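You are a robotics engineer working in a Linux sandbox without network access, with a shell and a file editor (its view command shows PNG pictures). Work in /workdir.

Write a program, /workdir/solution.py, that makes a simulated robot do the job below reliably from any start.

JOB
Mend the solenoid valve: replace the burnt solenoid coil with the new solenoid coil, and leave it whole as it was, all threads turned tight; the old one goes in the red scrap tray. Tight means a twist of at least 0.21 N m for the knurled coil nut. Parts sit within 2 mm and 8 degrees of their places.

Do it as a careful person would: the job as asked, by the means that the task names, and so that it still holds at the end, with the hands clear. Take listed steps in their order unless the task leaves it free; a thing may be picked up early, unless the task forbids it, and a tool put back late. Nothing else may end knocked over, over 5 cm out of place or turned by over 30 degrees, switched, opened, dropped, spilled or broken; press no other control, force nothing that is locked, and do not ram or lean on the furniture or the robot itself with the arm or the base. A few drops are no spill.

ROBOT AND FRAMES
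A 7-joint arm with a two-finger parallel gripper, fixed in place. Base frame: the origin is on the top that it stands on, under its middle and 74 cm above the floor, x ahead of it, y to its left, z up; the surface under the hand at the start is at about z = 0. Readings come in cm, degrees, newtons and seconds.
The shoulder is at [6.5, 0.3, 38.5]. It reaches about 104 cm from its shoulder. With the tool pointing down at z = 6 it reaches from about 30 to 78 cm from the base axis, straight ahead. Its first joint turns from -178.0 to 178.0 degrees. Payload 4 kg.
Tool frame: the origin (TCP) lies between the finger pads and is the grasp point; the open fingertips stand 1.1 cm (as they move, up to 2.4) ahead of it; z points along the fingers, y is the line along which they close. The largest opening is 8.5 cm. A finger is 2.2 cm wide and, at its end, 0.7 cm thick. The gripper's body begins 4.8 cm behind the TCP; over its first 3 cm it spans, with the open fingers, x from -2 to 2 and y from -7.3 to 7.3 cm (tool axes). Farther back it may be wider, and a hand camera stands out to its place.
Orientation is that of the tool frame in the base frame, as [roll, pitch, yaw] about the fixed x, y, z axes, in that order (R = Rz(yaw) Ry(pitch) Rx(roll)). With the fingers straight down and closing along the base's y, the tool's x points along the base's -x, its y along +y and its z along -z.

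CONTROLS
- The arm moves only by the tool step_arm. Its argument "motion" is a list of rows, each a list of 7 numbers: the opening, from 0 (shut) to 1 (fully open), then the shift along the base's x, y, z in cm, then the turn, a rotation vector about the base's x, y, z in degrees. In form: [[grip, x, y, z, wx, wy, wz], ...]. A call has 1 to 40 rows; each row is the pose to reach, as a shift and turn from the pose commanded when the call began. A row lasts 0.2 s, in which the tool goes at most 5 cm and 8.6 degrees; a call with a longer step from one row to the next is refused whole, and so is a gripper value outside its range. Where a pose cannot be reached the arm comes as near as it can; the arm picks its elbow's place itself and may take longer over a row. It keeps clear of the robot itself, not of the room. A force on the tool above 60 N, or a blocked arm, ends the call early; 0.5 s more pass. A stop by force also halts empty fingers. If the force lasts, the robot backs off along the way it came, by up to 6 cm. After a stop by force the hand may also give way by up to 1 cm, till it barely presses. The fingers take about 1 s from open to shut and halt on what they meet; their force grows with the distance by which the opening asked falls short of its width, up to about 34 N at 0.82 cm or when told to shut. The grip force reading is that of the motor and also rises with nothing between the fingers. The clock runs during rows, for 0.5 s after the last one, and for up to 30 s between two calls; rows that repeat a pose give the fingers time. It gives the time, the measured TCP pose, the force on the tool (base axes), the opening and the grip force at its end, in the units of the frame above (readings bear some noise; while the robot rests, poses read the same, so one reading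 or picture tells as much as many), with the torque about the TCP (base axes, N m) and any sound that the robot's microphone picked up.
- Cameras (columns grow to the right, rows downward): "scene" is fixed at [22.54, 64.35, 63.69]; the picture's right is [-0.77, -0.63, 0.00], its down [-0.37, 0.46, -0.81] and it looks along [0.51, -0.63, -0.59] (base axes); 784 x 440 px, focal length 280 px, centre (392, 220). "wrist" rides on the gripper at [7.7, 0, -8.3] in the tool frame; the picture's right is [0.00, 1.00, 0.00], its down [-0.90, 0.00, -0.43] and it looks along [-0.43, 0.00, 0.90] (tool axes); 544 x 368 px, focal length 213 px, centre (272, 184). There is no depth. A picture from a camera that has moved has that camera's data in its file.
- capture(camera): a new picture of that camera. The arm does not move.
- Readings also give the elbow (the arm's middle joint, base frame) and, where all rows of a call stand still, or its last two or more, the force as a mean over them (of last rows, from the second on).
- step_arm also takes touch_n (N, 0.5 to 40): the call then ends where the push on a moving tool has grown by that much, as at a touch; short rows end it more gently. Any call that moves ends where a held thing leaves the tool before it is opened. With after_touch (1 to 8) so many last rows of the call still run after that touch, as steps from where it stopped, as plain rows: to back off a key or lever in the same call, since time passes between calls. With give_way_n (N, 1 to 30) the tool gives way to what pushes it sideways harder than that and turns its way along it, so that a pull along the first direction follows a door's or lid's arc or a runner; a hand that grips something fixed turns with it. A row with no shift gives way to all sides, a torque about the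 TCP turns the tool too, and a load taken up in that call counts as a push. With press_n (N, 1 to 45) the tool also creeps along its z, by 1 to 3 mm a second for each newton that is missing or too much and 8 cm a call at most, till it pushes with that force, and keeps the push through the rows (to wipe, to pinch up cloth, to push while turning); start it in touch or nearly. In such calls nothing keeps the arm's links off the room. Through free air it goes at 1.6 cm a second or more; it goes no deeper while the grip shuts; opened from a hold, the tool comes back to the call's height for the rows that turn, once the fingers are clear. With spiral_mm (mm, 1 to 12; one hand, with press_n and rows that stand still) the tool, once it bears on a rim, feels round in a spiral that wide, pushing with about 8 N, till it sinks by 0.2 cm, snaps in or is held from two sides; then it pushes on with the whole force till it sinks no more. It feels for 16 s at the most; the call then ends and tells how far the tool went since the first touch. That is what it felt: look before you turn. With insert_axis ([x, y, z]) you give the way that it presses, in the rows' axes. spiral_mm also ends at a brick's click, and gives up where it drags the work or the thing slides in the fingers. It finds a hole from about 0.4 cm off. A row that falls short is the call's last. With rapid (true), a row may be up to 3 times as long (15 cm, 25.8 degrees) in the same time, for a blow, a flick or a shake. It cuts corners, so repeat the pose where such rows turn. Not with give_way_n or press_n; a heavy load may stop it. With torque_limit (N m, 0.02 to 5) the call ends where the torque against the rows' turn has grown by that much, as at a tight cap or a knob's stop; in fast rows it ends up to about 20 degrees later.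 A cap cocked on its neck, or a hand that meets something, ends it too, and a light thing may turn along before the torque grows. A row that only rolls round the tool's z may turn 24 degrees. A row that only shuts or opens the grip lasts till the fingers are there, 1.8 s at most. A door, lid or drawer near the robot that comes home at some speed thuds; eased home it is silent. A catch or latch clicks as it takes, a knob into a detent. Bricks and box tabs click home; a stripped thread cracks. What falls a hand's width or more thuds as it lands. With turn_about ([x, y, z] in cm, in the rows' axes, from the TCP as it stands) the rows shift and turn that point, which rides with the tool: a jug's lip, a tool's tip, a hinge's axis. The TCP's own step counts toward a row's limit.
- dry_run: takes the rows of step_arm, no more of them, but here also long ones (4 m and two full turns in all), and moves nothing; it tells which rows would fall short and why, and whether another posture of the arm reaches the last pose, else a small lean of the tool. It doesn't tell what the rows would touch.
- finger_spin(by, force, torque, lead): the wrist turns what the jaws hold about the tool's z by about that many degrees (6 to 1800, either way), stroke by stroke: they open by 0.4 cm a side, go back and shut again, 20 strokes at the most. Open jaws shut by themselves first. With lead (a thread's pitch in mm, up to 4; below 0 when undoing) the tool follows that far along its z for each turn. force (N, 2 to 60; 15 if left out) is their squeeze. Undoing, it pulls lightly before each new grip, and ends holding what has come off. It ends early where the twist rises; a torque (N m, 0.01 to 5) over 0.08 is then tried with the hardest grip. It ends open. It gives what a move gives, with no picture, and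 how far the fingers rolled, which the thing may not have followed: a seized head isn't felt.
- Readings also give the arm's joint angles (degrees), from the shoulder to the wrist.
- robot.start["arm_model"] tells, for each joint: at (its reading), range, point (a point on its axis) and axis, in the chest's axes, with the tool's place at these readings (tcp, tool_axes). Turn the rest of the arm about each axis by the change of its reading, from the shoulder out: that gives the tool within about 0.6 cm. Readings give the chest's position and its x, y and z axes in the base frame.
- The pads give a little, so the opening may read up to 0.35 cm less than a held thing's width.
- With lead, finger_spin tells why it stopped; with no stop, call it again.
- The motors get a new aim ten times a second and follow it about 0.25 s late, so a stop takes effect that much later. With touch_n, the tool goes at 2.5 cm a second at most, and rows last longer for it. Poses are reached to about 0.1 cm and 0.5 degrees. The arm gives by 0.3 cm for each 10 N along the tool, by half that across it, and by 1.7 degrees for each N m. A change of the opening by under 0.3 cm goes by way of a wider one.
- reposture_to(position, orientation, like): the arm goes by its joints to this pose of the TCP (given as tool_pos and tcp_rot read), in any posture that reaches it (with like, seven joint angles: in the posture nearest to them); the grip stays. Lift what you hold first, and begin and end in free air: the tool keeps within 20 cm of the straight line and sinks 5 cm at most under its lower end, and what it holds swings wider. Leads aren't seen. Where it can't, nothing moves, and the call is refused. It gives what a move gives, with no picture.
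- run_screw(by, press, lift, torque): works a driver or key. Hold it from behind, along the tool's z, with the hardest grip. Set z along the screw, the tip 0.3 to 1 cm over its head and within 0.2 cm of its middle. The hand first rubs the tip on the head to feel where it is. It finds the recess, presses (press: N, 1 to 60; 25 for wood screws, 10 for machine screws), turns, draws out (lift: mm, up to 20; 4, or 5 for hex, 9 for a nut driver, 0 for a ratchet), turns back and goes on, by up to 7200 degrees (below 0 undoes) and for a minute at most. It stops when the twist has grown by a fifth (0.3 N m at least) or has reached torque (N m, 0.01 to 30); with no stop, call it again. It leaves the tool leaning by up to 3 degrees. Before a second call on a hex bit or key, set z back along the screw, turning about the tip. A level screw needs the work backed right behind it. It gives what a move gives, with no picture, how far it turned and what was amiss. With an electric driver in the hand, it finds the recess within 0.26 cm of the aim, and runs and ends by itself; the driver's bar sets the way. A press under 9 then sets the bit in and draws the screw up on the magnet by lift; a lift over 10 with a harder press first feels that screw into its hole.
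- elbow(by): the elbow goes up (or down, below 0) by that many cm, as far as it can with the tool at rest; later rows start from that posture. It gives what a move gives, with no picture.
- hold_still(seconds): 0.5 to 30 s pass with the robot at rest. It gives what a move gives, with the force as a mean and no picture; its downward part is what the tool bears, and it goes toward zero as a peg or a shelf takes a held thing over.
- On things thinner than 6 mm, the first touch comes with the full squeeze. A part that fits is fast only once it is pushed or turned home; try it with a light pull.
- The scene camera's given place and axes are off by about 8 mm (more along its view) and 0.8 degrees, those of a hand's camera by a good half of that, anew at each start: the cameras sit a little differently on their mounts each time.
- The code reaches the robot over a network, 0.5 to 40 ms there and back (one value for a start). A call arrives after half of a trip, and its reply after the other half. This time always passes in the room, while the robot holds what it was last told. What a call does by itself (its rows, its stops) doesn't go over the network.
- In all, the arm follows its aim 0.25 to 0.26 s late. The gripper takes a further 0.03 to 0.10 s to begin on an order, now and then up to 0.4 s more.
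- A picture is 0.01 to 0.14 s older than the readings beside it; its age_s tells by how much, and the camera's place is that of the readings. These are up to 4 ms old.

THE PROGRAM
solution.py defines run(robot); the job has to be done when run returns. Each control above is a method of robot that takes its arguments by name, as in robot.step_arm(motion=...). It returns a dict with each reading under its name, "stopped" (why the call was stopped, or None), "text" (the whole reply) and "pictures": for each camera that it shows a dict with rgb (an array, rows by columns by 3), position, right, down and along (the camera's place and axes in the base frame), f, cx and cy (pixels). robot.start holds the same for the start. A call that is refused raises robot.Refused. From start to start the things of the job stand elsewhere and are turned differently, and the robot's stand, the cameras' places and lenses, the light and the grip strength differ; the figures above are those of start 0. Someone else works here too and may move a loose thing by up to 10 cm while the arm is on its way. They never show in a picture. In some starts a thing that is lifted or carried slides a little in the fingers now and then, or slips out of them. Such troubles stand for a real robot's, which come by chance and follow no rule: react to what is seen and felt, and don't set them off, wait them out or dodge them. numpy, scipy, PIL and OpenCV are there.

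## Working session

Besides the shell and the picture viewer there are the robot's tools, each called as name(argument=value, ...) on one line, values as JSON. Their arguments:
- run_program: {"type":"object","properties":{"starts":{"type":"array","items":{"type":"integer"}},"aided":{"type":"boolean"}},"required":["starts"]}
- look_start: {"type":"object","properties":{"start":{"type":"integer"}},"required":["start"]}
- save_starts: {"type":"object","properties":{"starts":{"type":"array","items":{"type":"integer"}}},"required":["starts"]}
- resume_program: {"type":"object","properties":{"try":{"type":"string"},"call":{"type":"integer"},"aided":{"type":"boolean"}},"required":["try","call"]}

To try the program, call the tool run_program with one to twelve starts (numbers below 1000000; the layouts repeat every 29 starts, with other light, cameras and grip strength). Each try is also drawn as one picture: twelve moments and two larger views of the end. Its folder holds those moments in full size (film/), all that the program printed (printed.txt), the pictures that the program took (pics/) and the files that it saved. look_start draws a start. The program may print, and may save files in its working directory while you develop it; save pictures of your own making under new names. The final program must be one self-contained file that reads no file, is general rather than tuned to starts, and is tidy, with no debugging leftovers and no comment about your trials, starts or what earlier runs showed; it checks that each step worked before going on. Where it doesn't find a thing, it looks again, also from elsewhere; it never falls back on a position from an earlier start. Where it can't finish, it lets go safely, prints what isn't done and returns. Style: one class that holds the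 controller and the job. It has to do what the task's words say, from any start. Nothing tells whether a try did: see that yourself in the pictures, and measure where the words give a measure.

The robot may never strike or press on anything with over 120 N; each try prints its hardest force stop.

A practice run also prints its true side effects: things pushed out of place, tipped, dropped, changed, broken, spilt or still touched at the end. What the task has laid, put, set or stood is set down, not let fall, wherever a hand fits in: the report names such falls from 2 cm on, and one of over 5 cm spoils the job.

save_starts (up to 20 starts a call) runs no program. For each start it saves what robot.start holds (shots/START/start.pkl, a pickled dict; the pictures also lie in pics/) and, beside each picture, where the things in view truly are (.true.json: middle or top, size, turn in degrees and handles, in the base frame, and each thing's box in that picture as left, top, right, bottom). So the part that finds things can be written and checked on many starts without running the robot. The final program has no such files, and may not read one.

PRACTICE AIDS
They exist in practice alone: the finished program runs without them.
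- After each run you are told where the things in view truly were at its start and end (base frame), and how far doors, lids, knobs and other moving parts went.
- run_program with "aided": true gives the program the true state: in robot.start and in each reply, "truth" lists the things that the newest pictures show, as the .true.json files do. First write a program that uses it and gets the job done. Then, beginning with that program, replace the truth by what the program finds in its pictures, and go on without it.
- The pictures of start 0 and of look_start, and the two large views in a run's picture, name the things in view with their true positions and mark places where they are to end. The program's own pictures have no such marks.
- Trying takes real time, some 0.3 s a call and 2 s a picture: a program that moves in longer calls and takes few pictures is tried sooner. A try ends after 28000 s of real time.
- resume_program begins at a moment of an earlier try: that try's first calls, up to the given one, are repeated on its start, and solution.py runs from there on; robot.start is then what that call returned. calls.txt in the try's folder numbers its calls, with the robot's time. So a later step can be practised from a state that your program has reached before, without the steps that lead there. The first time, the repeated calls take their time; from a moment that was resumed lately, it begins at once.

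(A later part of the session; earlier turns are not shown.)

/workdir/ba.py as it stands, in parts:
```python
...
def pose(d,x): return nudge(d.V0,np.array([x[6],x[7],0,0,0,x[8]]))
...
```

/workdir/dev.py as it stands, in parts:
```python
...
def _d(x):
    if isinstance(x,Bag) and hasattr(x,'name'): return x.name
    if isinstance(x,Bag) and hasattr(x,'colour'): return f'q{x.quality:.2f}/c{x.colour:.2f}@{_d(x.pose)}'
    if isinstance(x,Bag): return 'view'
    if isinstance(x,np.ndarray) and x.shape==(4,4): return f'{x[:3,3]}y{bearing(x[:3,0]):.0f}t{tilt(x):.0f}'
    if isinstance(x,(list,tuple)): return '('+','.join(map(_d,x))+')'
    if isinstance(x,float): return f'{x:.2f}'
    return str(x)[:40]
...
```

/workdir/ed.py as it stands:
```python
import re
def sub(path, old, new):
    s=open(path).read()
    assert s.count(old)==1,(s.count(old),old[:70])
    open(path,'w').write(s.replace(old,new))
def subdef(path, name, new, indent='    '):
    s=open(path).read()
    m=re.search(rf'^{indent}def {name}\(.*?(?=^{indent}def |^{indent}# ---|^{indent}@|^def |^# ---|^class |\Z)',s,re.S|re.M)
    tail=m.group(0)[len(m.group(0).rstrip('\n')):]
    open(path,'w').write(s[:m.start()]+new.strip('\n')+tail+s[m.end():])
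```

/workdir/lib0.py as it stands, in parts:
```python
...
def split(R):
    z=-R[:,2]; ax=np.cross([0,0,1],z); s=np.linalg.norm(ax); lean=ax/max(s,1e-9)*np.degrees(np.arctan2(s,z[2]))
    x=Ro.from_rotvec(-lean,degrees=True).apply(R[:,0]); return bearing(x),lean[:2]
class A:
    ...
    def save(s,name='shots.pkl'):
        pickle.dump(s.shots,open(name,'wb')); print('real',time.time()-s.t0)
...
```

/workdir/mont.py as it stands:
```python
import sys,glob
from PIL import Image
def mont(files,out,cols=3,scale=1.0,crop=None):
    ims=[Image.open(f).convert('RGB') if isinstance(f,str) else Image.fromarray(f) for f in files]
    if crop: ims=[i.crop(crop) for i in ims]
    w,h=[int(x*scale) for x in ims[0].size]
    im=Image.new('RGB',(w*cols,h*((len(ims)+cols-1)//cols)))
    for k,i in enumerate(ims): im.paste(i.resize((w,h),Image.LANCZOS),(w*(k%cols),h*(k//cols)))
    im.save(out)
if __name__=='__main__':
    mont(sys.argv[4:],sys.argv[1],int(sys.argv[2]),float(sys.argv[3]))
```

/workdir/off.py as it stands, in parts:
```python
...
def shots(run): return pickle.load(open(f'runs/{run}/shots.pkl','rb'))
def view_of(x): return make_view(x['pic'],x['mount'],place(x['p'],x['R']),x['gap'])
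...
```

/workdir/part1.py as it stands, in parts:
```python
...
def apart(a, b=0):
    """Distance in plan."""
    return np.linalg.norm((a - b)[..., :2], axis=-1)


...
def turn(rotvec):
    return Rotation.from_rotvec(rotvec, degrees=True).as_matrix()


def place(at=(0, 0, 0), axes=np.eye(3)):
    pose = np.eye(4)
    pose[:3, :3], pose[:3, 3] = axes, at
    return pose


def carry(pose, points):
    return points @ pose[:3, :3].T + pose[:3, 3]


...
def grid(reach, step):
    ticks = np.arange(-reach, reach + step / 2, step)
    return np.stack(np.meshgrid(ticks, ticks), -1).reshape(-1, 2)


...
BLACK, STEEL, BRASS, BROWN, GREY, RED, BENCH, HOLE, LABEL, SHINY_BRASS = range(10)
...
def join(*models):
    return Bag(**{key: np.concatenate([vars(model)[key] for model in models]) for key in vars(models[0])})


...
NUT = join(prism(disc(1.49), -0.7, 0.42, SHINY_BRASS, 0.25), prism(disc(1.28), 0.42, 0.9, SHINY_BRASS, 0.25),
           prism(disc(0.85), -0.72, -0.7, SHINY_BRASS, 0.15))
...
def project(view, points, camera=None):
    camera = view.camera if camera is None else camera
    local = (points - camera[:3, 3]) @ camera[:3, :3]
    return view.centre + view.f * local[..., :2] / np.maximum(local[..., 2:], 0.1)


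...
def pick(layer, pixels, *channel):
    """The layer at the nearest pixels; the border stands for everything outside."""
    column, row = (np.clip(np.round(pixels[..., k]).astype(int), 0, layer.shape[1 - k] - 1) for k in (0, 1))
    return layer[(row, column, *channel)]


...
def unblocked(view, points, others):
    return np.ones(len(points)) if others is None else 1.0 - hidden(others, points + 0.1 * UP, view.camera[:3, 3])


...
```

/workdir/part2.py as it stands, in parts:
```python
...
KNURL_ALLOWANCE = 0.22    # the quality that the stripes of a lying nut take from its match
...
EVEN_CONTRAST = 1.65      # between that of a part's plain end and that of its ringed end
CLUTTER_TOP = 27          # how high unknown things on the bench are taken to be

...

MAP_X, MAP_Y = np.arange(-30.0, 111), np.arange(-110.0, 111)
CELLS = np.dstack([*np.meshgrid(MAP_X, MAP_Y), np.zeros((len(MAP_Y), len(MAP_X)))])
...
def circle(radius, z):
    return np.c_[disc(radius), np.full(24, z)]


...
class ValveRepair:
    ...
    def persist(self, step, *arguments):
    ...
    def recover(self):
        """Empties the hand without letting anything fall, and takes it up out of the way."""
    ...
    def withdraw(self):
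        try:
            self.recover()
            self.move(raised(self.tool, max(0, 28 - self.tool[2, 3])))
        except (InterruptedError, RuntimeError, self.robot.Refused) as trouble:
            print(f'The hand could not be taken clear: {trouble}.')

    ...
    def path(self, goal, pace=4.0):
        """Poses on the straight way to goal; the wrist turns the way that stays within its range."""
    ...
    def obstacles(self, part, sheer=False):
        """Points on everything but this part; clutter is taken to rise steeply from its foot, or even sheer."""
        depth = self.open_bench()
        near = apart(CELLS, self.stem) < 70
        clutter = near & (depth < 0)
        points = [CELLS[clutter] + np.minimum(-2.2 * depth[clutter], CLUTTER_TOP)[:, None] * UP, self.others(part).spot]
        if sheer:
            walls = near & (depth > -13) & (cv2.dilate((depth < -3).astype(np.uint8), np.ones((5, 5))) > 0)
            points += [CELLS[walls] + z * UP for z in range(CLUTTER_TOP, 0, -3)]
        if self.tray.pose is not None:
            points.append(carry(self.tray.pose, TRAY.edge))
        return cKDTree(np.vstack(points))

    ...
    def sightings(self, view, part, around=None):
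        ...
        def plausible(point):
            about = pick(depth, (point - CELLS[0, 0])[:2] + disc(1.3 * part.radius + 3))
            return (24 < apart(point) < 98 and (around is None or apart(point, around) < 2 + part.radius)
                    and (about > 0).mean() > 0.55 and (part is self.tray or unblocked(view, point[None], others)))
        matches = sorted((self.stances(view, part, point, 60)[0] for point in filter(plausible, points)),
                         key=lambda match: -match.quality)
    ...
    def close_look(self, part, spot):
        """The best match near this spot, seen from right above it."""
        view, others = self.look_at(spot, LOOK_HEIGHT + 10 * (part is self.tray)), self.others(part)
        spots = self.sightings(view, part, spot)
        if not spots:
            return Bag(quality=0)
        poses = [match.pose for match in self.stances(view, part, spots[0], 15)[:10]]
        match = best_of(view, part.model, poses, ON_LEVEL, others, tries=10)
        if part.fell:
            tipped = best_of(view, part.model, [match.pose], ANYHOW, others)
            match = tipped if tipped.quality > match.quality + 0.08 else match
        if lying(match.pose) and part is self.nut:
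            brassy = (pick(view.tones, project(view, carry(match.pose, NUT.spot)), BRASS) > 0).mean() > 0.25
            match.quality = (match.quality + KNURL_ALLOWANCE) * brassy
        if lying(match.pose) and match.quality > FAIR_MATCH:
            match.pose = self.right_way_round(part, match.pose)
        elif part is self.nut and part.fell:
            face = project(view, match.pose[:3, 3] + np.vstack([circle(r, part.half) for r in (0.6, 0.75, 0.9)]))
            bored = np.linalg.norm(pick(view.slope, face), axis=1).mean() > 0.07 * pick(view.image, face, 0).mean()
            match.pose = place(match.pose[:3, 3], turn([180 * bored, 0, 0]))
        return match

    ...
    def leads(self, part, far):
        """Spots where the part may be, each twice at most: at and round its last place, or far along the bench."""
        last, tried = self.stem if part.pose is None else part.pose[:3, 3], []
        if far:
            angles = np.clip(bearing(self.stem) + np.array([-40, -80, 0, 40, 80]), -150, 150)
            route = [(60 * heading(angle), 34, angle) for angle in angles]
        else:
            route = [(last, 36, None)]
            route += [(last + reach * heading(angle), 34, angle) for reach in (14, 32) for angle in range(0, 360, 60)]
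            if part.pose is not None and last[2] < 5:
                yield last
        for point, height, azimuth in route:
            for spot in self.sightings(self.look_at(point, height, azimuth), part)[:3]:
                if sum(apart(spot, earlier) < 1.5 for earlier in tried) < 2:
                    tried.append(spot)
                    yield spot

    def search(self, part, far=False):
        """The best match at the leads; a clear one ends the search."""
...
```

```bash
cd /workdir && grep -n -B12 -A6 -m1 '!!' runs/049_start147/log.txt | sed -e 's/  */ /g' | cut -c1-200; echo; grep -e look_at -e 'move(' -e overlook runs/049_start163/log.txt | sed -e 's/  */ /g' -e 's/T[-0-9.]* g.*q\[/q[/' | cut -c1-150; cat off.py
```

```text
152- 208.8 #41
153- 208.8 sightings(view,sound coil) -> () 
154- 208.8 look_at([20.3 56.46 0. ],34,70.22) -> view [18.45 51.33 34.1 ]y70t180 F[-0.1, 0.6, 0.0] T0.01 g8.49 0.0 q[44, 53, -76, 72, 51, 90, -42]
155- 214.0 #42
156- 214.0 sightings(view,sound coil) -> () 
157- 214.0 look_at([-20.74 56.3 0. ],34,110.22) -> view [-18.87 51.13 33.9 ]y111t180 F[-0.3, 0.0, 0.2] T0.02 g8.49 0.0 q[89, 57, -76, 62, 54, 94, -37]
158- 220.7 #43
159- 220.7 sightings(view,sound coil) -> ([-60.74 42.85 3.01],[-62.74 41.73 2.1 ]) 
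160- 220.7 close_look(sound coil,[-60.74 42.85 3.01]) -> view 
161- 220.7 look_at([-60.74 42.85 3.01],22) -> view [-53.76 35.12 24.74]y110t164 F[5.6, 5.7, 35.1] T0.09 g7.73 0.0 q[134, 65, -62, 55, 69, 79, -73]
162- 230.8 #44
163- 230.8 sightings(view,sound coil,[-60.74 42.85 3.01]) -> () 
164: 230.8 close_look(sound coil,[-62.74 41.73 2.1 ]) -> !!InterruptedError('stopped in row 3: the force on the tool passed its limit at 60 N (the re 
165- 230.8 look_at([-62.74 41.73 2.1 ],22) -> !!InterruptedError('stopped in row 3: the force on the tool passed its limit at 60 N (the re [-56.29 33.17 24.99]y110t164 F[2.2, -6.6, 26.4] T-0.09 g7.8 0
166- 233.6 recover() -> 
167- 235.9 look_at([51.85 30.2 0. ],34,30.22) -> view [47.02 27.22 33.82]y30t180 F[-0.1, 0.0, 0.4] T0.01 g8.52 0.1 q[-4, 60, -94, 81, 61, 98, -50]
168- 235.9 move() -> False [-55.99 33.59 31.79]y110t165 F[-0.1, 0.3, 0.2] T0.0 g8.52 0.1 q[141, 62, -60, 41, 64, 88, -65]
169- 243.6 #45
170- 243.6 sightings(view,burnt coil) -> () 

 0.0 overlook(53.16) -> [33.58 44.82 41.93]y53t180 F[-0.8, 0.4, -0.1] q[58, 30, -1, 63, 0, 87, -5]
 34.9 look_at([29.01 42.93 -0. ],36,None) -> view [23.59 43.11 36.01]y-1t180 F[0.2, 0.4, -0.6] q[83, 24, 23, 86, -10, 72, -59]
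 37.3 look_at([26.07 70.04 0. ],32) -> view [19. 61.79 32.08]y29t180 F[0.1, -0.5, -0.2] q[84, 49, 15, 48, -11, 84, -43]
 40.6 look_at([29.01 42.93 -0. ],36,None) -> view [23.99 40.35 36.1 ]y30t180 F[-0.6, 0.0, -0.8] q[78, 21, 17, 90, -6, 70, -30]
 40.6 move() -> False [18.98 61.76 36.18]y29t180 F[-0.2, -0.3, 0.6] q[83, 48, 15, 41, -11, 91, -44]
 44.9 look_at([36.71 25.81 2.14],22) -> view [31.86 23.04 21.97]y30t180 F[-1.4, 0.2, -0.4] q[58, 22, 21, 121, -12, 39, 1]
 49.0 look_at([57.69 16.49 0. ],34,15.95) -> view [52.19 14.72 34.19]y16t180 F[0.0, -0.9, -0.1] q[38, 28, 32, 84, -16, 71, 12]
 49.0 move() -> False [32. 23.21 33.99]y30t180 F[-0.5, 0.0, 0.2] q[61, 10, 22, 109, -4, 62, -7]
 53.7 look_at([ 54.79 -24.45 0. ],34,-24.05) -> view [ 50.1 -21.78 34.15]y-24t180 F[0.5, 0.2, 0.0] q[0, 32, 45, 83, -23, 74, 22]
 56.9 look_at([33.6 49.71 0. ],34,55.95) -> view [30.64 44.87 33.85]y56t180 F[0.0, -0.4, 0.7] q[69, 31, 12, 78, -6, 72, 0]
 61.7 look_at([-6.22 59.68 0. ],34,95.95) -> view [-5.69 54.41 33.94]y96t180 F[-0.7, 0.7, 0.0] q[102, 37, 0, 67, 0, 77, -6]
 64.9 look_at([27.01 47.29 5.17],22) -> view [27.39 41.5 22.11]y96t180 F[-0.2, 0.0, 0.1] q[65, 33, 4, 98, -4, 49, 37]
 69.6 look_at([-43.12 41.72 0. ],34,135.95) -> view [-39.7 37.79 34.46]y136t180 F[0.5, -0.1, -0.9] q[122, 49, -47, 54, 34, 88, -23]
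 69.6 move() -> False [27.37 41.64 33.8 ]y96t180 F[0.3, 0.4, 0.1] q[65, 25, 4, 88, -2, 68, 35]
 76.3 look_at([57.69 16.49 0. ],34,15.95) -> view [52.33 15. 34.12]y16t180 F[-0.9, -0.2, -0.1] q[-15, 40, -60, 82, 34, 78, -30]
 83.6 look_at([28.1 39.2 4.78],22) -> view [22.9 37.79 22.08]y16t180 F[0.0, 1.2, 0.1] q[32, 39, -52, 107, 38, 53, -85]
 88.5 look_at([31.74 45.99 4.78],22) -> view [26.43 44.76 21.92]y16t180 F[-0.4, -0.3, 1.2] q[37, 46, -49, 91, 39, 61, -81]
 90.2 look_at([ 54.79 -24.45 0. ],34,-24.05) -> view [ 49.88 -22.44 33.85]y-24t180 F[0.2, -0.3, 0.5] q[-54, 36, -47, 81, 26, 75, -19]
 90.2 move() -> False [26.44 44.73 34.08]y16t180 F[0.4, 0.1, -0.3] q[35, 38, -54, 81, 31, 77, -75]
 96.8 look_at([33.6 49.71 0. ],34,55.95) -> view [30.47 45.36 34.18]y56t180 F[-1.0, 0.8, 0.0] q[31, 43, -60, 76, 37, 81, -33]
 101.5 look_at([30.82 46.82 4.78],22) -> view [27.72 42.07 21.88]y56t180 F[-0.1, 0.6, 0.9] q[30, 47, -56, 95, 44, 62, -44]
 104.9 look_at([32.08 49.49 0.9 ],22) -> view [29.06 44.94 22.07]y56t180 F[0.5, -0.5, 0.3] q[33, 50, -54, 88, 44, 65, -41]
 106.3 look_at([-16.01 69.09 0.46],22) -> view [-16.6 63.8 33.24]y86t180 F[0.1, 0.2, -0.1] q[103, 65, -50, 18, 46, 103, -32]
 106.3 move() -> False [29.25 44.98 32.82]y56t180 F[0.0, -0.4, -0.1] q[32, 43, -60, 79, 37, 79, -36]
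 111.8 look_at([-6.22 59.68 0. ],34,95.95) -> view [-5.43 54.06 33.93]y96t180 F[1.2, -0.4, 0.1] q[75, 49, -62, 67, 42, 86, -33]
 111.8 move() -> False [-16.61 63.87 34.02]y86t180 F[0.0, -0.5, 0.7] q[104, 65, -50, 15, 46, 105, -31]
 115.1 look_at([ 4.49 63.12 0.46],22) -> view [10. 63.89 22.13]y-174t180 F[0.5, -0.6, 0.6] q[66, 70, -71, 52, 63, 88, 72]
 120.2 look_at([26.54 50.1 0.9 ],22) -> view [32.08 50.49 21.75]y-174t180 F[0.6, -0.1, -0.9] q[33, 67, -75, 74, 63, 84, 84]
 122.8 look_at([26.57 39.82 4.78],22) -> view [31.95 40.31 22.39]y-174t180 F[0.2, -0.1, -0.4] q[19, 62, -79, 94, 62, 79, 80]
 124.7 look_at([-43.12 41.72 0. ],34,135.95) -> view [-39.01 38.27 33.88]y136t180 F[-0.6, -0.4, 0.9] q[120, 51, -53, 56, 38, 88, -25]
 124.7 move() -> False [32.11 40.12 33.91]y-174t180 F[-0.5, -0.6, 0.3] q[18, 54, -86, 83, 53, 91, 86]
 131.1 look_at([-35.36 29.07 0.46],22) -> view [-38.99 25.54 22.04]y46t180 F[0.3, -0.8, 0.3] q[119, 54, -60, 86, 48, 69, -141]
 136.2 look_at([-34.04 23.09 0.46],22) -> view [-37.96 19.08 22.04]y46t180 F[0.1, 0.1, -0.2] q[123, 50, -61, 94, 48, 65, -150]
 137.8 look_at([-34.04 46.99 0.46],22) -> view [-37.84 42.3 21.96]y46t180 F[-0.4, -0.2, -0.3] q[113, 62, -59, 63, 50, 78, -118]
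 140.1 look_at([57.69 16.49 0. ],34,15.95) -> view [52.29 15.12 33.98]y16t180 F[1.2, 0.3, -0.1] q[-19, 60, -95, 82, 61, 99, -50]
 140.1 move() -> False [-37.74 42.73 33.83]y46t180 F[-0.3, -0.1, 0.1] q[116, 56, -61, 50, 46, 93, -112]
 147.8 look_at([31.08 35.71 3.45],22) -> view [25.62 33.91 21.83]y16t180 F[0.3, 0.3, 0.2] q[54, 26, -7, 113, 5, 41, -49]
 147.8 overlook(16.13) -> [53.75 15.58 42. ]y16t180 F[-1.0, 0.7, -0.7] q[21, 27, 5, 69, -2, 85, 0]
 161.1 look_at([ 54.79 -24.45 0. ],34,-24.05) -> view [ 49.78 -22.13 33.93]y-24t180 F[-0.5, 0.7, -0.4] q[-11, 29, 26, 83, -13, 71, 14]
 161.1 move() -> False [25.86 33.95 33.91]y16t180 F[-0.8, -0.2, 0.1] q[53, 16, -9, 101, 3, 63, -47]
 167.8 look_at([33.6 49.71 0. ],34,55.95) -> view [30.73 45.42 34.09]y56t180 F[0.3, -0.4, -0.2] q[56, 32, -9, 76, 5, 73, -9]
 172.5 look_at([-6.22 59.68 0. ],34,95.95) -> view [-5.94 54.01 34.04]y96t180 F[-0.2, -0.3, -0.7] q[92, 38, -20, 68, 12, 76, -15]
 177.7 look_at([-46.89 45.13 2.1 ],22) -> view [-46.3 39.73 22.19]y96t180 F[0.1, 0.6, 0.3] q[133, 60, -28, 47, 25, 77, -58]
 187.7 look_at([-55.64 37.92 2.1 ],22) -> view [-51.08 35.52 22.08]y156t180 F[-0.5, -0.5, 0.1] q[138, 65, -38, 40, 35, 83, -6]
 190.9 look_at([-38.62 67.12 2.1 ],22) -> view [-30.97 59.64 32.93]y156t165 F[0.0, 0.0, -0.2] q[104, 56, -46, 43, 31, 77, 23]
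 190.9 move() -> False [-50.81 35.4 32.94]y156t180 F[0.2, 0.4, -0.1] q[141, 61, -38, 25, 33, 98, -1]
 195.6 look_at([-43.12 41.72 0. ],34,135.95) -> view [-39.08 37.68 33.93]y136t180 F[0.6, 0.3, 0.8] q[124, 46, -39, 57, 28, 84, -20]
 195.6 move() -> False [-31.04 59.69 34.08]y156t165 F[-0.1, 0.0, 0.5] q[105, 56, -46, 41, 30, 79, 24]
 200.8 look_at([-37.2 39.61 2.1 ],22) -> view [-41.24 35.69 21.96]y46t180 F[0.2, -0.9, 0.4] q[134, 49, -19, 68, 16, 65, -107]
 211.9 look_at([57.69 16.49 0. ],34,15.95) -> view [52.58 14.75 33.87]y16t179 F[-0.3, -0.2, -0.1] q[-19, 61, -95, 81, 62, 99, -50]
 211.9 move() -> False [-41.05 35.82 34.16]y46t180 F[0.6, -0.4, -0.5] q[134, 43, -20, 56, 13, 82, -104]
 221.1 look_at([ 54.79 -24.45 0. ],34,-24.05) -> view [ 50.01 -21.97 34.14]y-24t180 F[-0.2, -0.3, 1.1] q[-15, 28, 18, 83, -9, 71, 10]
 221.1 overlook(15.67) -> [53.9 15.16 41.97]y16t180 F[0.4, -0.1, 0.0] q[20, 27, 4, 69, -2, 84, 0]
 232.9 look_at([33.6 49.71 0. ],34,55.95) -> view [30.76 45.1 33.69]y56t180 F[-0.9, -0.2, 0.0] q[52, 32, -15, 77, 8, 72, -12]
 237.6 look_at([-6.22 59.68 0. ],34,95.95) -> view [-6.04 54.22 34.32]y96t180 F[0.5, -0.5, -0.5] q[89, 39, -26, 66, 16, 79, -18]
 237.6 move() -> False [30.66 45.08 34.07]y56t180 F[0.1, -0.2, 0.3] q[52, 32, -15, 77, 8, 73, -12]
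 241.9 look_at([-43.12 41.72 0. ],34,135.95) -> view [-39.22 37.85 33.92]y136t180 F[-0.6, 0.3, -0.1] q[122, 48, -45, 57, 32, 85, -22]
 246.2 look_at([57.69 16.49 0. ],34,15.95) -> view [52.25 14.86 33.62]y16t180 F[0.4, 0.5, -0.4] q[-15, 40, -59, 82, 34, 77, -30]
 253.8 look_at([36.81 25.91 2.14],22) -> view [31.49 24.49 21.93]y16t180 F[-0.3, 0.2, -0.6] q[5, 34, -54, 118, 37, 47, -65]
import pickle, numpy as np
exec(open('part1.py').read()+open('part2.py').read())
np.set_printoptions(precision=2, suppress=True, linewidth=200)
from mont import mont
def shots(run): return pickle.load(open(f'runs/{run}/shots.pkl','rb'))
def view_of(x): return make_view(x['pic'],x['mount'],place(x['p'],x['R']),x['gap'])
def job_at(S,n,bench=True):
    job=ValveRepair(Bag(start=None)); x=S[n]; job.mount=x['mount']; job.valve=x['valve']
    for p in job.parts+[job.tray]:
        p.pose=x['poses'][p.name]
    if bench:
        for y in S[:n+1]:
            v=view_of(y); px=project(v,CELLS); job.bare+=pick(v.bench,px); job.in_sight+=pick(v.free,px)
    job.note_footprint(BODY,job.valve)
    for p in job.parts+[job.tray]:
        if p.pose is not None and p.pose[2,3]<5: job.note_footprint(p.model,p.pose)
    return job,view_of(x)
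def show(m): return f'q{m.quality:.2f} c{m.colour:.2f} e{m.evidence:.0f} {m.pose[:3,3]} y{bearing(m.pose[:3,0]):.0f} t{tilt(m.pose):.0f}'
def draw(view, items, size=400, pad=8):
    P = np.vstack([edges_seen(view, m, pose)[1] for m, pose in items])
    c = (P.min(0) + P.max(0)) / 2; h = (P.max(0) - P.min(0)).max() / 2 + pad
    s = size / (2*h)
    M = np.array([[s, 0, -(c[0]-h) * s], [0, s, -(c[1]-h) * s]])
    im = cv2.warpAffine(view.image.clip(0,255).astype(np.uint8), M, (size,size), flags=cv2.INTER_CUBIC)
    for p in P @ M[:, :2].T + M[:, 2]: cv2.circle(im, tuple(np.round(p).astype(int)), 1, (0, 255, 0), -1)
    return im
```

View /workdir/runs/049_start163/film.png

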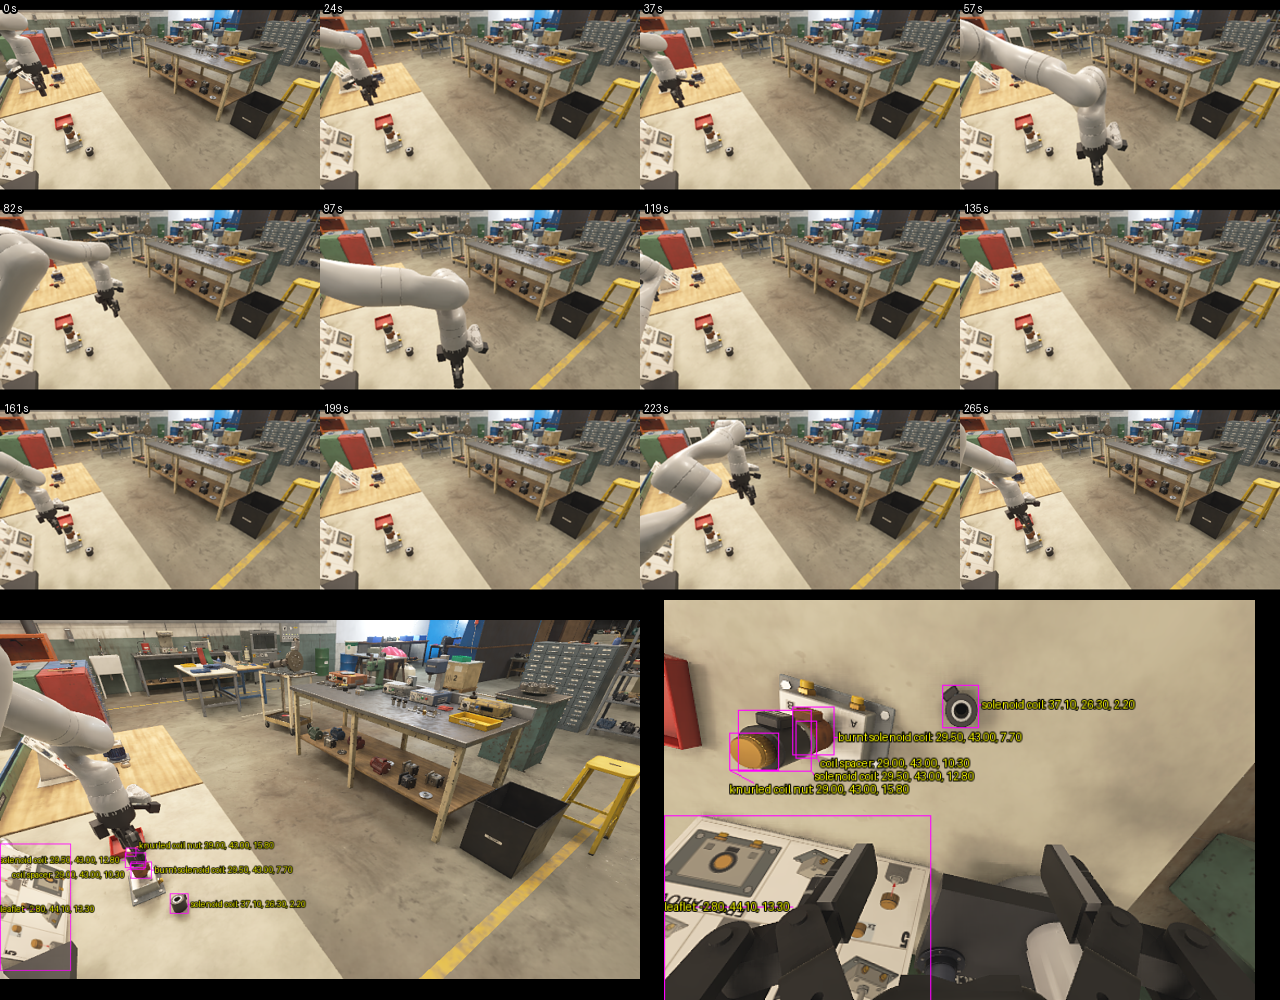

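```bash
cd /workdir && cat mont.py; cat > fp.py <<'EOF'
from off import *
import re,glob,sys
from PIL import Image
ims=[]
for f in sorted(glob.glob('runs/049_*/log.txt')):
    run=f.split('/')[1]; L=open(f).read().split('\n'); S=None
    for i,l in enumerate(L):
        m=re.search(r'close_look\(coil nut,.*-> q([\d.]+)/c([-\d.]+)@\[(.*?)\]y(-?\d+)t(\d+)',l)
        if m and float(m[1])>0.5:
            n=next(int(re.search(r'#(\d+)',x)[1]) for x in L[i:] if '#' in x)
            S=S or shots(run); v=view_of(S[n]); p=np.array(m[3].split(),float)
            c=project(v,p); h=70
            M=np.array([[300/(2*h),0,-(c[0]-h)*300/(2*h)],[0,300/(2*h),-(c[1]-h)*300/(2*h)]])
            im=cv2.warpAffine(np.asarray(S[n]['pic']['rgb']),M,(300,300),flags=cv2.INTER_CUBIC)
            cv2.circle(im,(150,150),30,(0,255,0),1); cv2.putText(im,f'{run[9:]} #{n} q{m[1]} t{m[5]}',(4,16),0,0.5,(0,255,255),1); ims.append(im); print(run,n,l.split('->')[1])
while len(ims)%4: ims.append(np.zeros((300,300,3),np.uint8))
Image.fromarray(np.vstack([np.hstack(ims[i:i+4]) for i in range(0,len(ims),4)])).save('fp1.png')
EOF
python3 fp.py
```

```text
import sys,glob
from PIL import Image
def mont(files,out,cols=3,scale=1.0,crop=None):
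    ims=[Image.open(f).convert('RGB') if isinstance(f,str) else Image.fromarray(f) for f in files]
    if crop: ims=[i.crop(crop) for i in ims]
    w,h=[int(x*scale) for x in ims[0].size]
    im=Image.new('RGB',(w*cols,h*((len(ims)+cols-1)//cols)))
    for k,i in enumerate(ims): im.paste(i.resize((w,h),Image.LANCZOS),(w*(k%cols),h*(k//cols)))
    im.save(out)
if __name__=='__main__':
    mont(sys.argv[4:],sys.argv[1],int(sys.argv[2]),float(sys.argv[3]))
049_start149 12  q0.56/c0.29@[ 56.99 -17.54   5.82]y-44t90 
049_start151 21  q0.79/c0.95@[79.51 -7.87  1.5 ]y-57t90 
049_start154 15  q0.66/c0.14@[28.86 55.83  5.82]y-0t90 
049_start154 21  q0.54/c0.50@[28.67 55.85  5.82]y178t90 
049_start154 22  q0.56/c0.98@[27.78 47.79  5.82]y-90t90 
049_start156 13  q0.84/c1.00@[ 42.48 -47.19   1.65]y46t84 
049_start161 17  q0.73/c0.76@[30.91 57.93  1.5 ]y173t84 
049_start166 14  q0.86/c0.82@[ 5.99 69.29  1.5 ]y99t90 
049_start169 14  q0.81/c0.81@[66.83 13.95  1.5 ]y16t90 
049_start171 12  q0.73/c1.00@[22.42 11.96  1.5 ]y-173t90 
```

View /workdir/fp1.png

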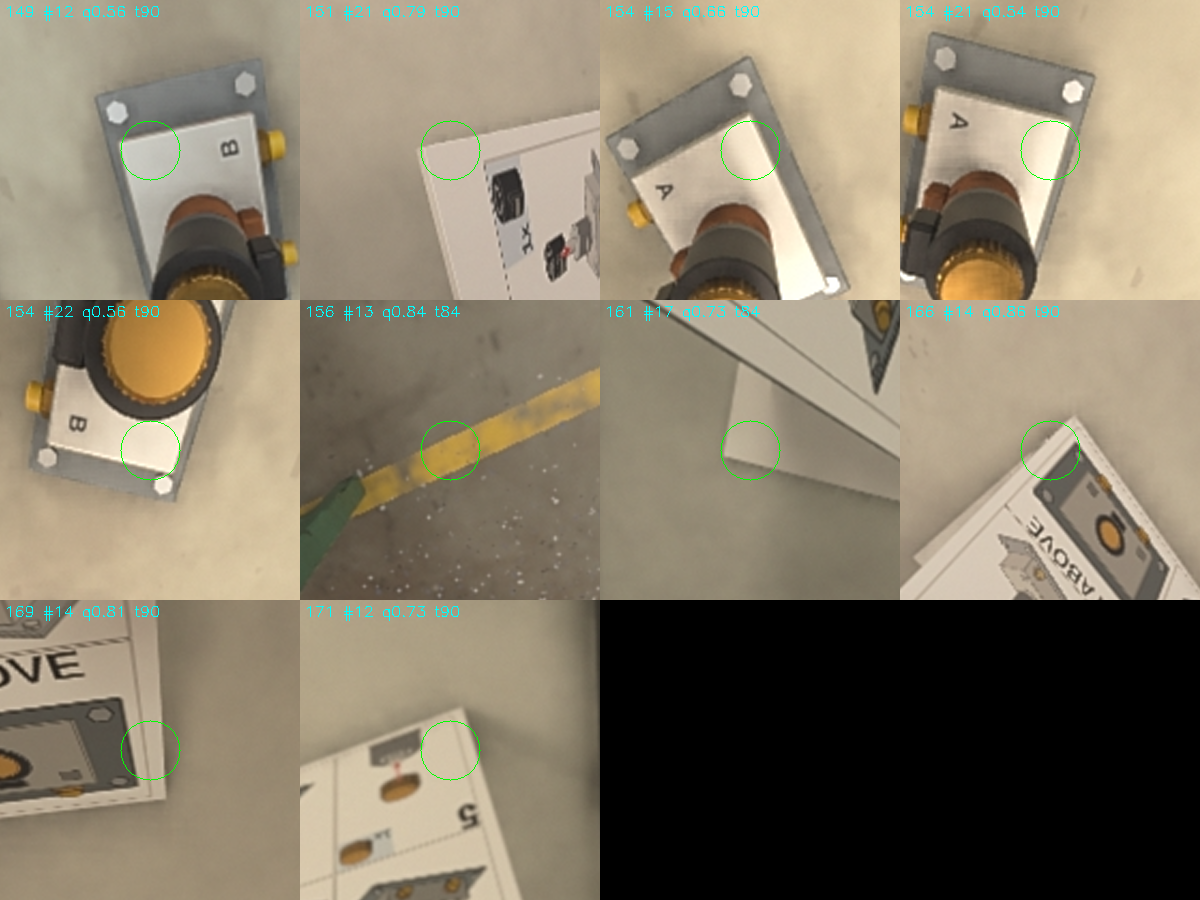

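```bash
cd /workdir && cat > fp2.py <<'EOF'
from off import *
for run,n,p in (('049_start151',21,[79.51,-7.87,1.5]),('049_start166',14,[5.99,69.29,1.5]),('049_start169',14,[66.83,13.95,1.5]),('049_start171',12,[22.42,11.96,1.5]),('049_start154',15,[28.86,55.83,5.82])):
    S=shots(run); v=view_of(S[n]); px=project(v,carry(place(p,turn([0,90,0])),NUT.spot))
    print(run,S[n]['t'],S[n]['p'],(pick(v.tones,px,BRASS)>0).mean(),(pick(v.tones,px,SHINY_BRASS)>0).mean(),pick(v.image,px).mean(0))
EOF
python3 fp2.py; grep -A12 'close_look(coil nut.*q0.86' runs/049_start166/log.txt | sed -e 's/  */ /g' | cut -c1-170
```

```text
049_start151 128.7 [73.13 -3.78 33.04] 0.0 0.818407960199005 [197.09 182.33 166.81]
049_start166 69.6 [ 4.14 65.33 33.12] 0.0 0.6629353233830846 [189.76 176.15 158.62]
049_start169 75.9 [68.32  7.29 22.09] 0.0 0.8308457711442786 [179.9  165.22 143.13]
049_start171 66.8 [21.83 17.65 33.02] 0.0 1.0 [208.9  193.77 167.17]
049_start154 81.1 [26.31 50.5  21.84] 0.0 0.43283582089552236 [228.77 213.57 189.05]
 65.4 close_look(coil nut,[ 7.26 69.78 1.5 ]) -> q0.86/c0.82@[ 5.99 69.29 1.5 ]y99t90 
 65.4 look_at([ 7.26 69.78 1.5 ],22) -> view [ 4.14 65.33 33.12]y55t180 F[0.2, -1.5, 0.7] T0.0 g8.52 0.0 q[98, 54, 25, 36, -20, 93, -29]
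 69.6 #14
 69.6 sightings(view,coil nut,[ 7.26 69.78 1.5 ]) -> ([ 7.08 69.3 1.5 ],[ 7.11 69.34 1.5 ]) 
 69.6 right_way_round(coil nut,[ 5.99 69.29 1.5 ]y99t90) -> [ 5.99 69.29 1.5 ]y99t90 
 69.6 look_at([ 8.53 52.48 1.5 ],22,-81.41) -> view [13.74 53.09 21.94]y-172t180 F[-0.1, 1.2, 0.6] T0.02 g8.52 0.1 q[80, 41, -3, 83, 2, 56, 106]
 76.0 #15
 76.0 look_at([ 3.45 86.1 1.5 ],22,98.59) -> view [ 3.95 74.74 32.94]y99t165 F[-0.2, 0.2, 0.0] T0.0 g8.52 0.1 q[94, 58, 15, 29, -16, 79, 12]
 76.0 move() -> False [13.9 53.23 33.14]y-172t180 F[0.2, -0.1, -0.1] T-0.06 g8.52 0.0 q[80, 34, -2, 72, 1, 73, 106]
 81.4 #16
 81.4 look_at([58.02 15.28 0. ],34,14.76) -> view [52.78 13.84 34.05]y15t180 F[-0.3, 0.6, 0.0] T-0.01 g8.52 0.2 q[42, 31, 41, 84, -21, 73, 17]
 81.4 move() -> False [ 3.99 74.66 34.04]y98t165 F[-0.3, -0.2, 0.7] T0.02 g8.52 0.1 q[94, 57, 15, 28, -16, 81, 12]
 87.6 #17
```

```bash
cd /workdir && cat > fp3.py <<'EOF'
from off import *
import re,glob,sys,os
out=[]
for f in sorted(glob.glob('runs/0[34]*/log.txt')):
    run=f.split('/')[1]; L=open(f).read().split('\n'); S=None
    if run<'030' or not os.path.exists(f'runs/{run}/shots.pkl'): continue
    for i,l in enumerate(L):
        m=re.search(r'close_look\(coil nut,.*-> q([\d.]+)/c([-\d.]+)@\[(.*?)\]y(-?\d+)t(\d+)',l)
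        if m and float(m[1])>0.55 and 60<int(m[5])<120 and (run<'049' or run=='049_start156'):
            n=next(int(re.search(r'#(\d+)',x)[1]) for x in L[i:] if '#' in x)
            S=S or shots(run); v=view_of(S[n]); p=np.array(m[3].split(),float)
            T=[t for t in S[n]['truth'] or [] if 'nut' in str(t.get('name'))]
            d=min([apart(np.array(t.get('middle') or t.get('top')),p) for t in T],default=-1)
            sh=lambda pts:(pick(v.tones,project(v,pts),BRASS)>0).mean()
            print(run,n,m[1],f'd{d:.1f} in {sh(p+np.c_[grid(0.8,0.2),np.zeros(81)]):.2f} ring', [round(float(sh(p+circle(r,0))),2) for r in (2.4,2.8,3.2)])
EOF
python3 fp3.py
```

```text
Traceback (most recent call last):
  File "/workdir/fp3.py", line 13, in <module>
    d=min([apart(np.array(t.get('middle') or t.get('top')),p) for t in T],default=-1)
           ~~~~~^^^^^^^^^^^^^^^^^^^^^^^^^^^^^^^^^^^^^^^^^^^^^
  File "<string>", line 32, in apart
TypeError: unsupported operand type(s) for -: 'NoneType' and 'float'
```

```bash
cd /workdir && python3 -c "
from off import *
S=shots('049_start156'); print(S[5]['truth'][:3])"
```

```text
[{'name': 'solenoid coil', 'centre': [44.4, 23.7, 2.2], 'size': [4.2, 5.2, 4.3], 'yaw': 145.0, 'tilt': 0, 'foot_top_z': [0.0, 4.3]}, {'name': 'solenoid coil', 'centre': [37.1, 30.8, 12.8], 'size': [4.2, 5.2, 4.3], 'yaw': 45.0, 'tilt': 0, 'foot_top_z': [10.7, 15.0]}, {'name': 'knurled coil nut', 'centre': [36.8, 31.1, 15.8], 'size': [3.0, 3.0, 1.7], 'yaw': 45.0, 'tilt': 0, 'foot_top_z': [15.0, 16.7]}]
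```

```bash
cd /workdir && sed -i "s/t.get('middle') or t.get('top')/t['centre']/" fp3.py && python3 fp3.py
```

```text
036_start74 16 0.72 d191.8 in 0.00 ring [0.0, 0.0, 0.0]
036_start74 61 0.84 d219.1 in 0.00 ring [0.0, 0.0, 0.0]
036_start74 69 0.76 d221.5 in 0.00 ring [0.0, 0.0, 0.0]
038_start97 59 0.69 d0.1 in 0.91 ring [0.0, 0.0, 0.0]
038_start97 63 0.74 d0.1 in 0.91 ring [0.0, 0.0, 0.0]
045_start127 60 0.67 d0.1 in 0.84 ring [0.0, 0.0, 0.0]
045_start127 64 0.83 d0.1 in 0.84 ring [0.0, 0.0, 0.0]
045_start128 46 0.76 d0.2 in 0.83 ring [0.0, 0.0, 0.0]
045_start129 16 0.73 d0.1 in 0.94 ring [0.0, 0.0, 0.0]
045_start129 44 0.69 d0.2 in 0.86 ring [0.0, 0.0, 0.0]
045_start129 49 0.68 d0.1 in 0.86 ring [0.0, 0.0, 0.0]
045_start129 54 0.67 d0.1 in 0.95 ring [0.0, 0.0, 0.0]
045_start131 46 0.80 d0.1 in 0.88 ring [0.0, 0.0, 0.0]
045_start132 53 0.73 d0.1 in 0.93 ring [0.0, 0.0, 0.0]
048_start126 62 0.76 d0.1 in 0.85 ring [0.0, 0.0, 0.0]
048_start130 53 0.80 d0.1 in 0.84 ring [0.0, 0.0, 0.0]
048_start133 46 0.81 d0.2 in 0.86 ring [0.0, 0.0, 0.0]
048_start133 58 0.75 d0.1 in 0.89 ring [0.0, 0.0, 0.0]
048_start135 44 0.77 d0.2 in 0.85 ring [0.0, 0.0, 0.0]
048_start136 14 0.67 d0.2 in 0.90 ring [0.0, 0.0, 0.0]
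048_start136 22 0.72 d0.1 in 0.90 ring [0.0, 0.0, 0.0]
048_start136 78 0.69 d0.1 in 0.74 ring [0.0, 0.0, 0.0]
048_start136 89 0.74 d0.0 in 0.91 ring [0.0, 0.0, 0.0]
048_start137 51 0.78 d0.2 in 0.91 ring [0.0, 0.0, 0.0]
048_start139 44 0.77 d0.1 in 0.88 ring [0.0, 0.0, 0.0]
049_start156 13 0.84 d78.5 in 0.93 ring [0.25, 0.21, 0.12]
```

```bash
cd /workdir && cat > e14.py <<'EOF'
from ed import *
P='part2.py'
sub(P,"""            brassy = (pick(view.tones, project(view, carry(match.pose, NUT.spot)), BRASS) > 0).mean() > 0.25
            match.quality = (match.quality + KNURL_ALLOWANCE) * brassy
""","""            on_it, round_it = ((pick(view.tones, project(view, points), BRASS) > 0).mean()
                               for points in (carry(match.pose, NUT.spot), match.pose[:3, 3] + circle(2.4, 0)))
            match.quality = (match.quality + KNURL_ALLOWANCE) * (on_it > 0.25 and round_it < 0.15)
""")
sub(P,"near = apart(CELLS, self.stem) < 70","near = apart(CELLS, self.stem) < SEARCH_RANGE + 20")
sub(P,"np.arange(-30.0, 111)","np.arange(-70.0, 111)")
sub(P,"CLUTTER_TOP = 27 ","SEARCH_RANGE = 72         # how far from the valve a part is looked for\nCLUTTER_TOP = 27 ")
sub(P,"""            return (24 < apart(point) < 98 and (around is None or apart(point, around) < 2 + part.radius)
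                    and (about > 0).mean() > 0.55 and (part is self.tray or unblocked(view, point[None], others)))
""","""            return (24 < apart(point) < 98 and apart(point, self.stem) < SEARCH_RANGE and (about > 0).mean() > 0.55
                    and (around is None or apart(point, around) < 2 + part.radius)
                    and (part is self.tray or unblocked(view, point[None], others)))
""")
sub(P,"[-40, -80, 0, 40, 80]","[-35, -65, 0, 35, 65]")
EOF
python3 e14.py; awk 'length>120' part1.py part2.py; cat > fault6.py <<'EOF'

def _main(job):
    for s in ((job.find_valve,),(job.find,job.tray),(job.find,job.new)): job.persist(*s)
    out=[]
    for key in ('nut','spacer','upper'):
        p=getattr(job,key); q=Bag(**vars(p)); q.fell=True; setattr(job,key,q)
        for far in (False,True):
            try:
                m=job.search(q,far); out.append(f'{key} {_d(m) if m.quality>0.5 else 0}')
            except InterruptedError as e:
                out.append(f'{p.name} EXC {str(e)[:70]}'); job.recover()
        setattr(job,key,p)
    print('; '.join(out)); job.withdraw()
EOF
(cat part1.py part2.py dev.py; cat fault6.py) > solution.py
```

```text
(no output)
```

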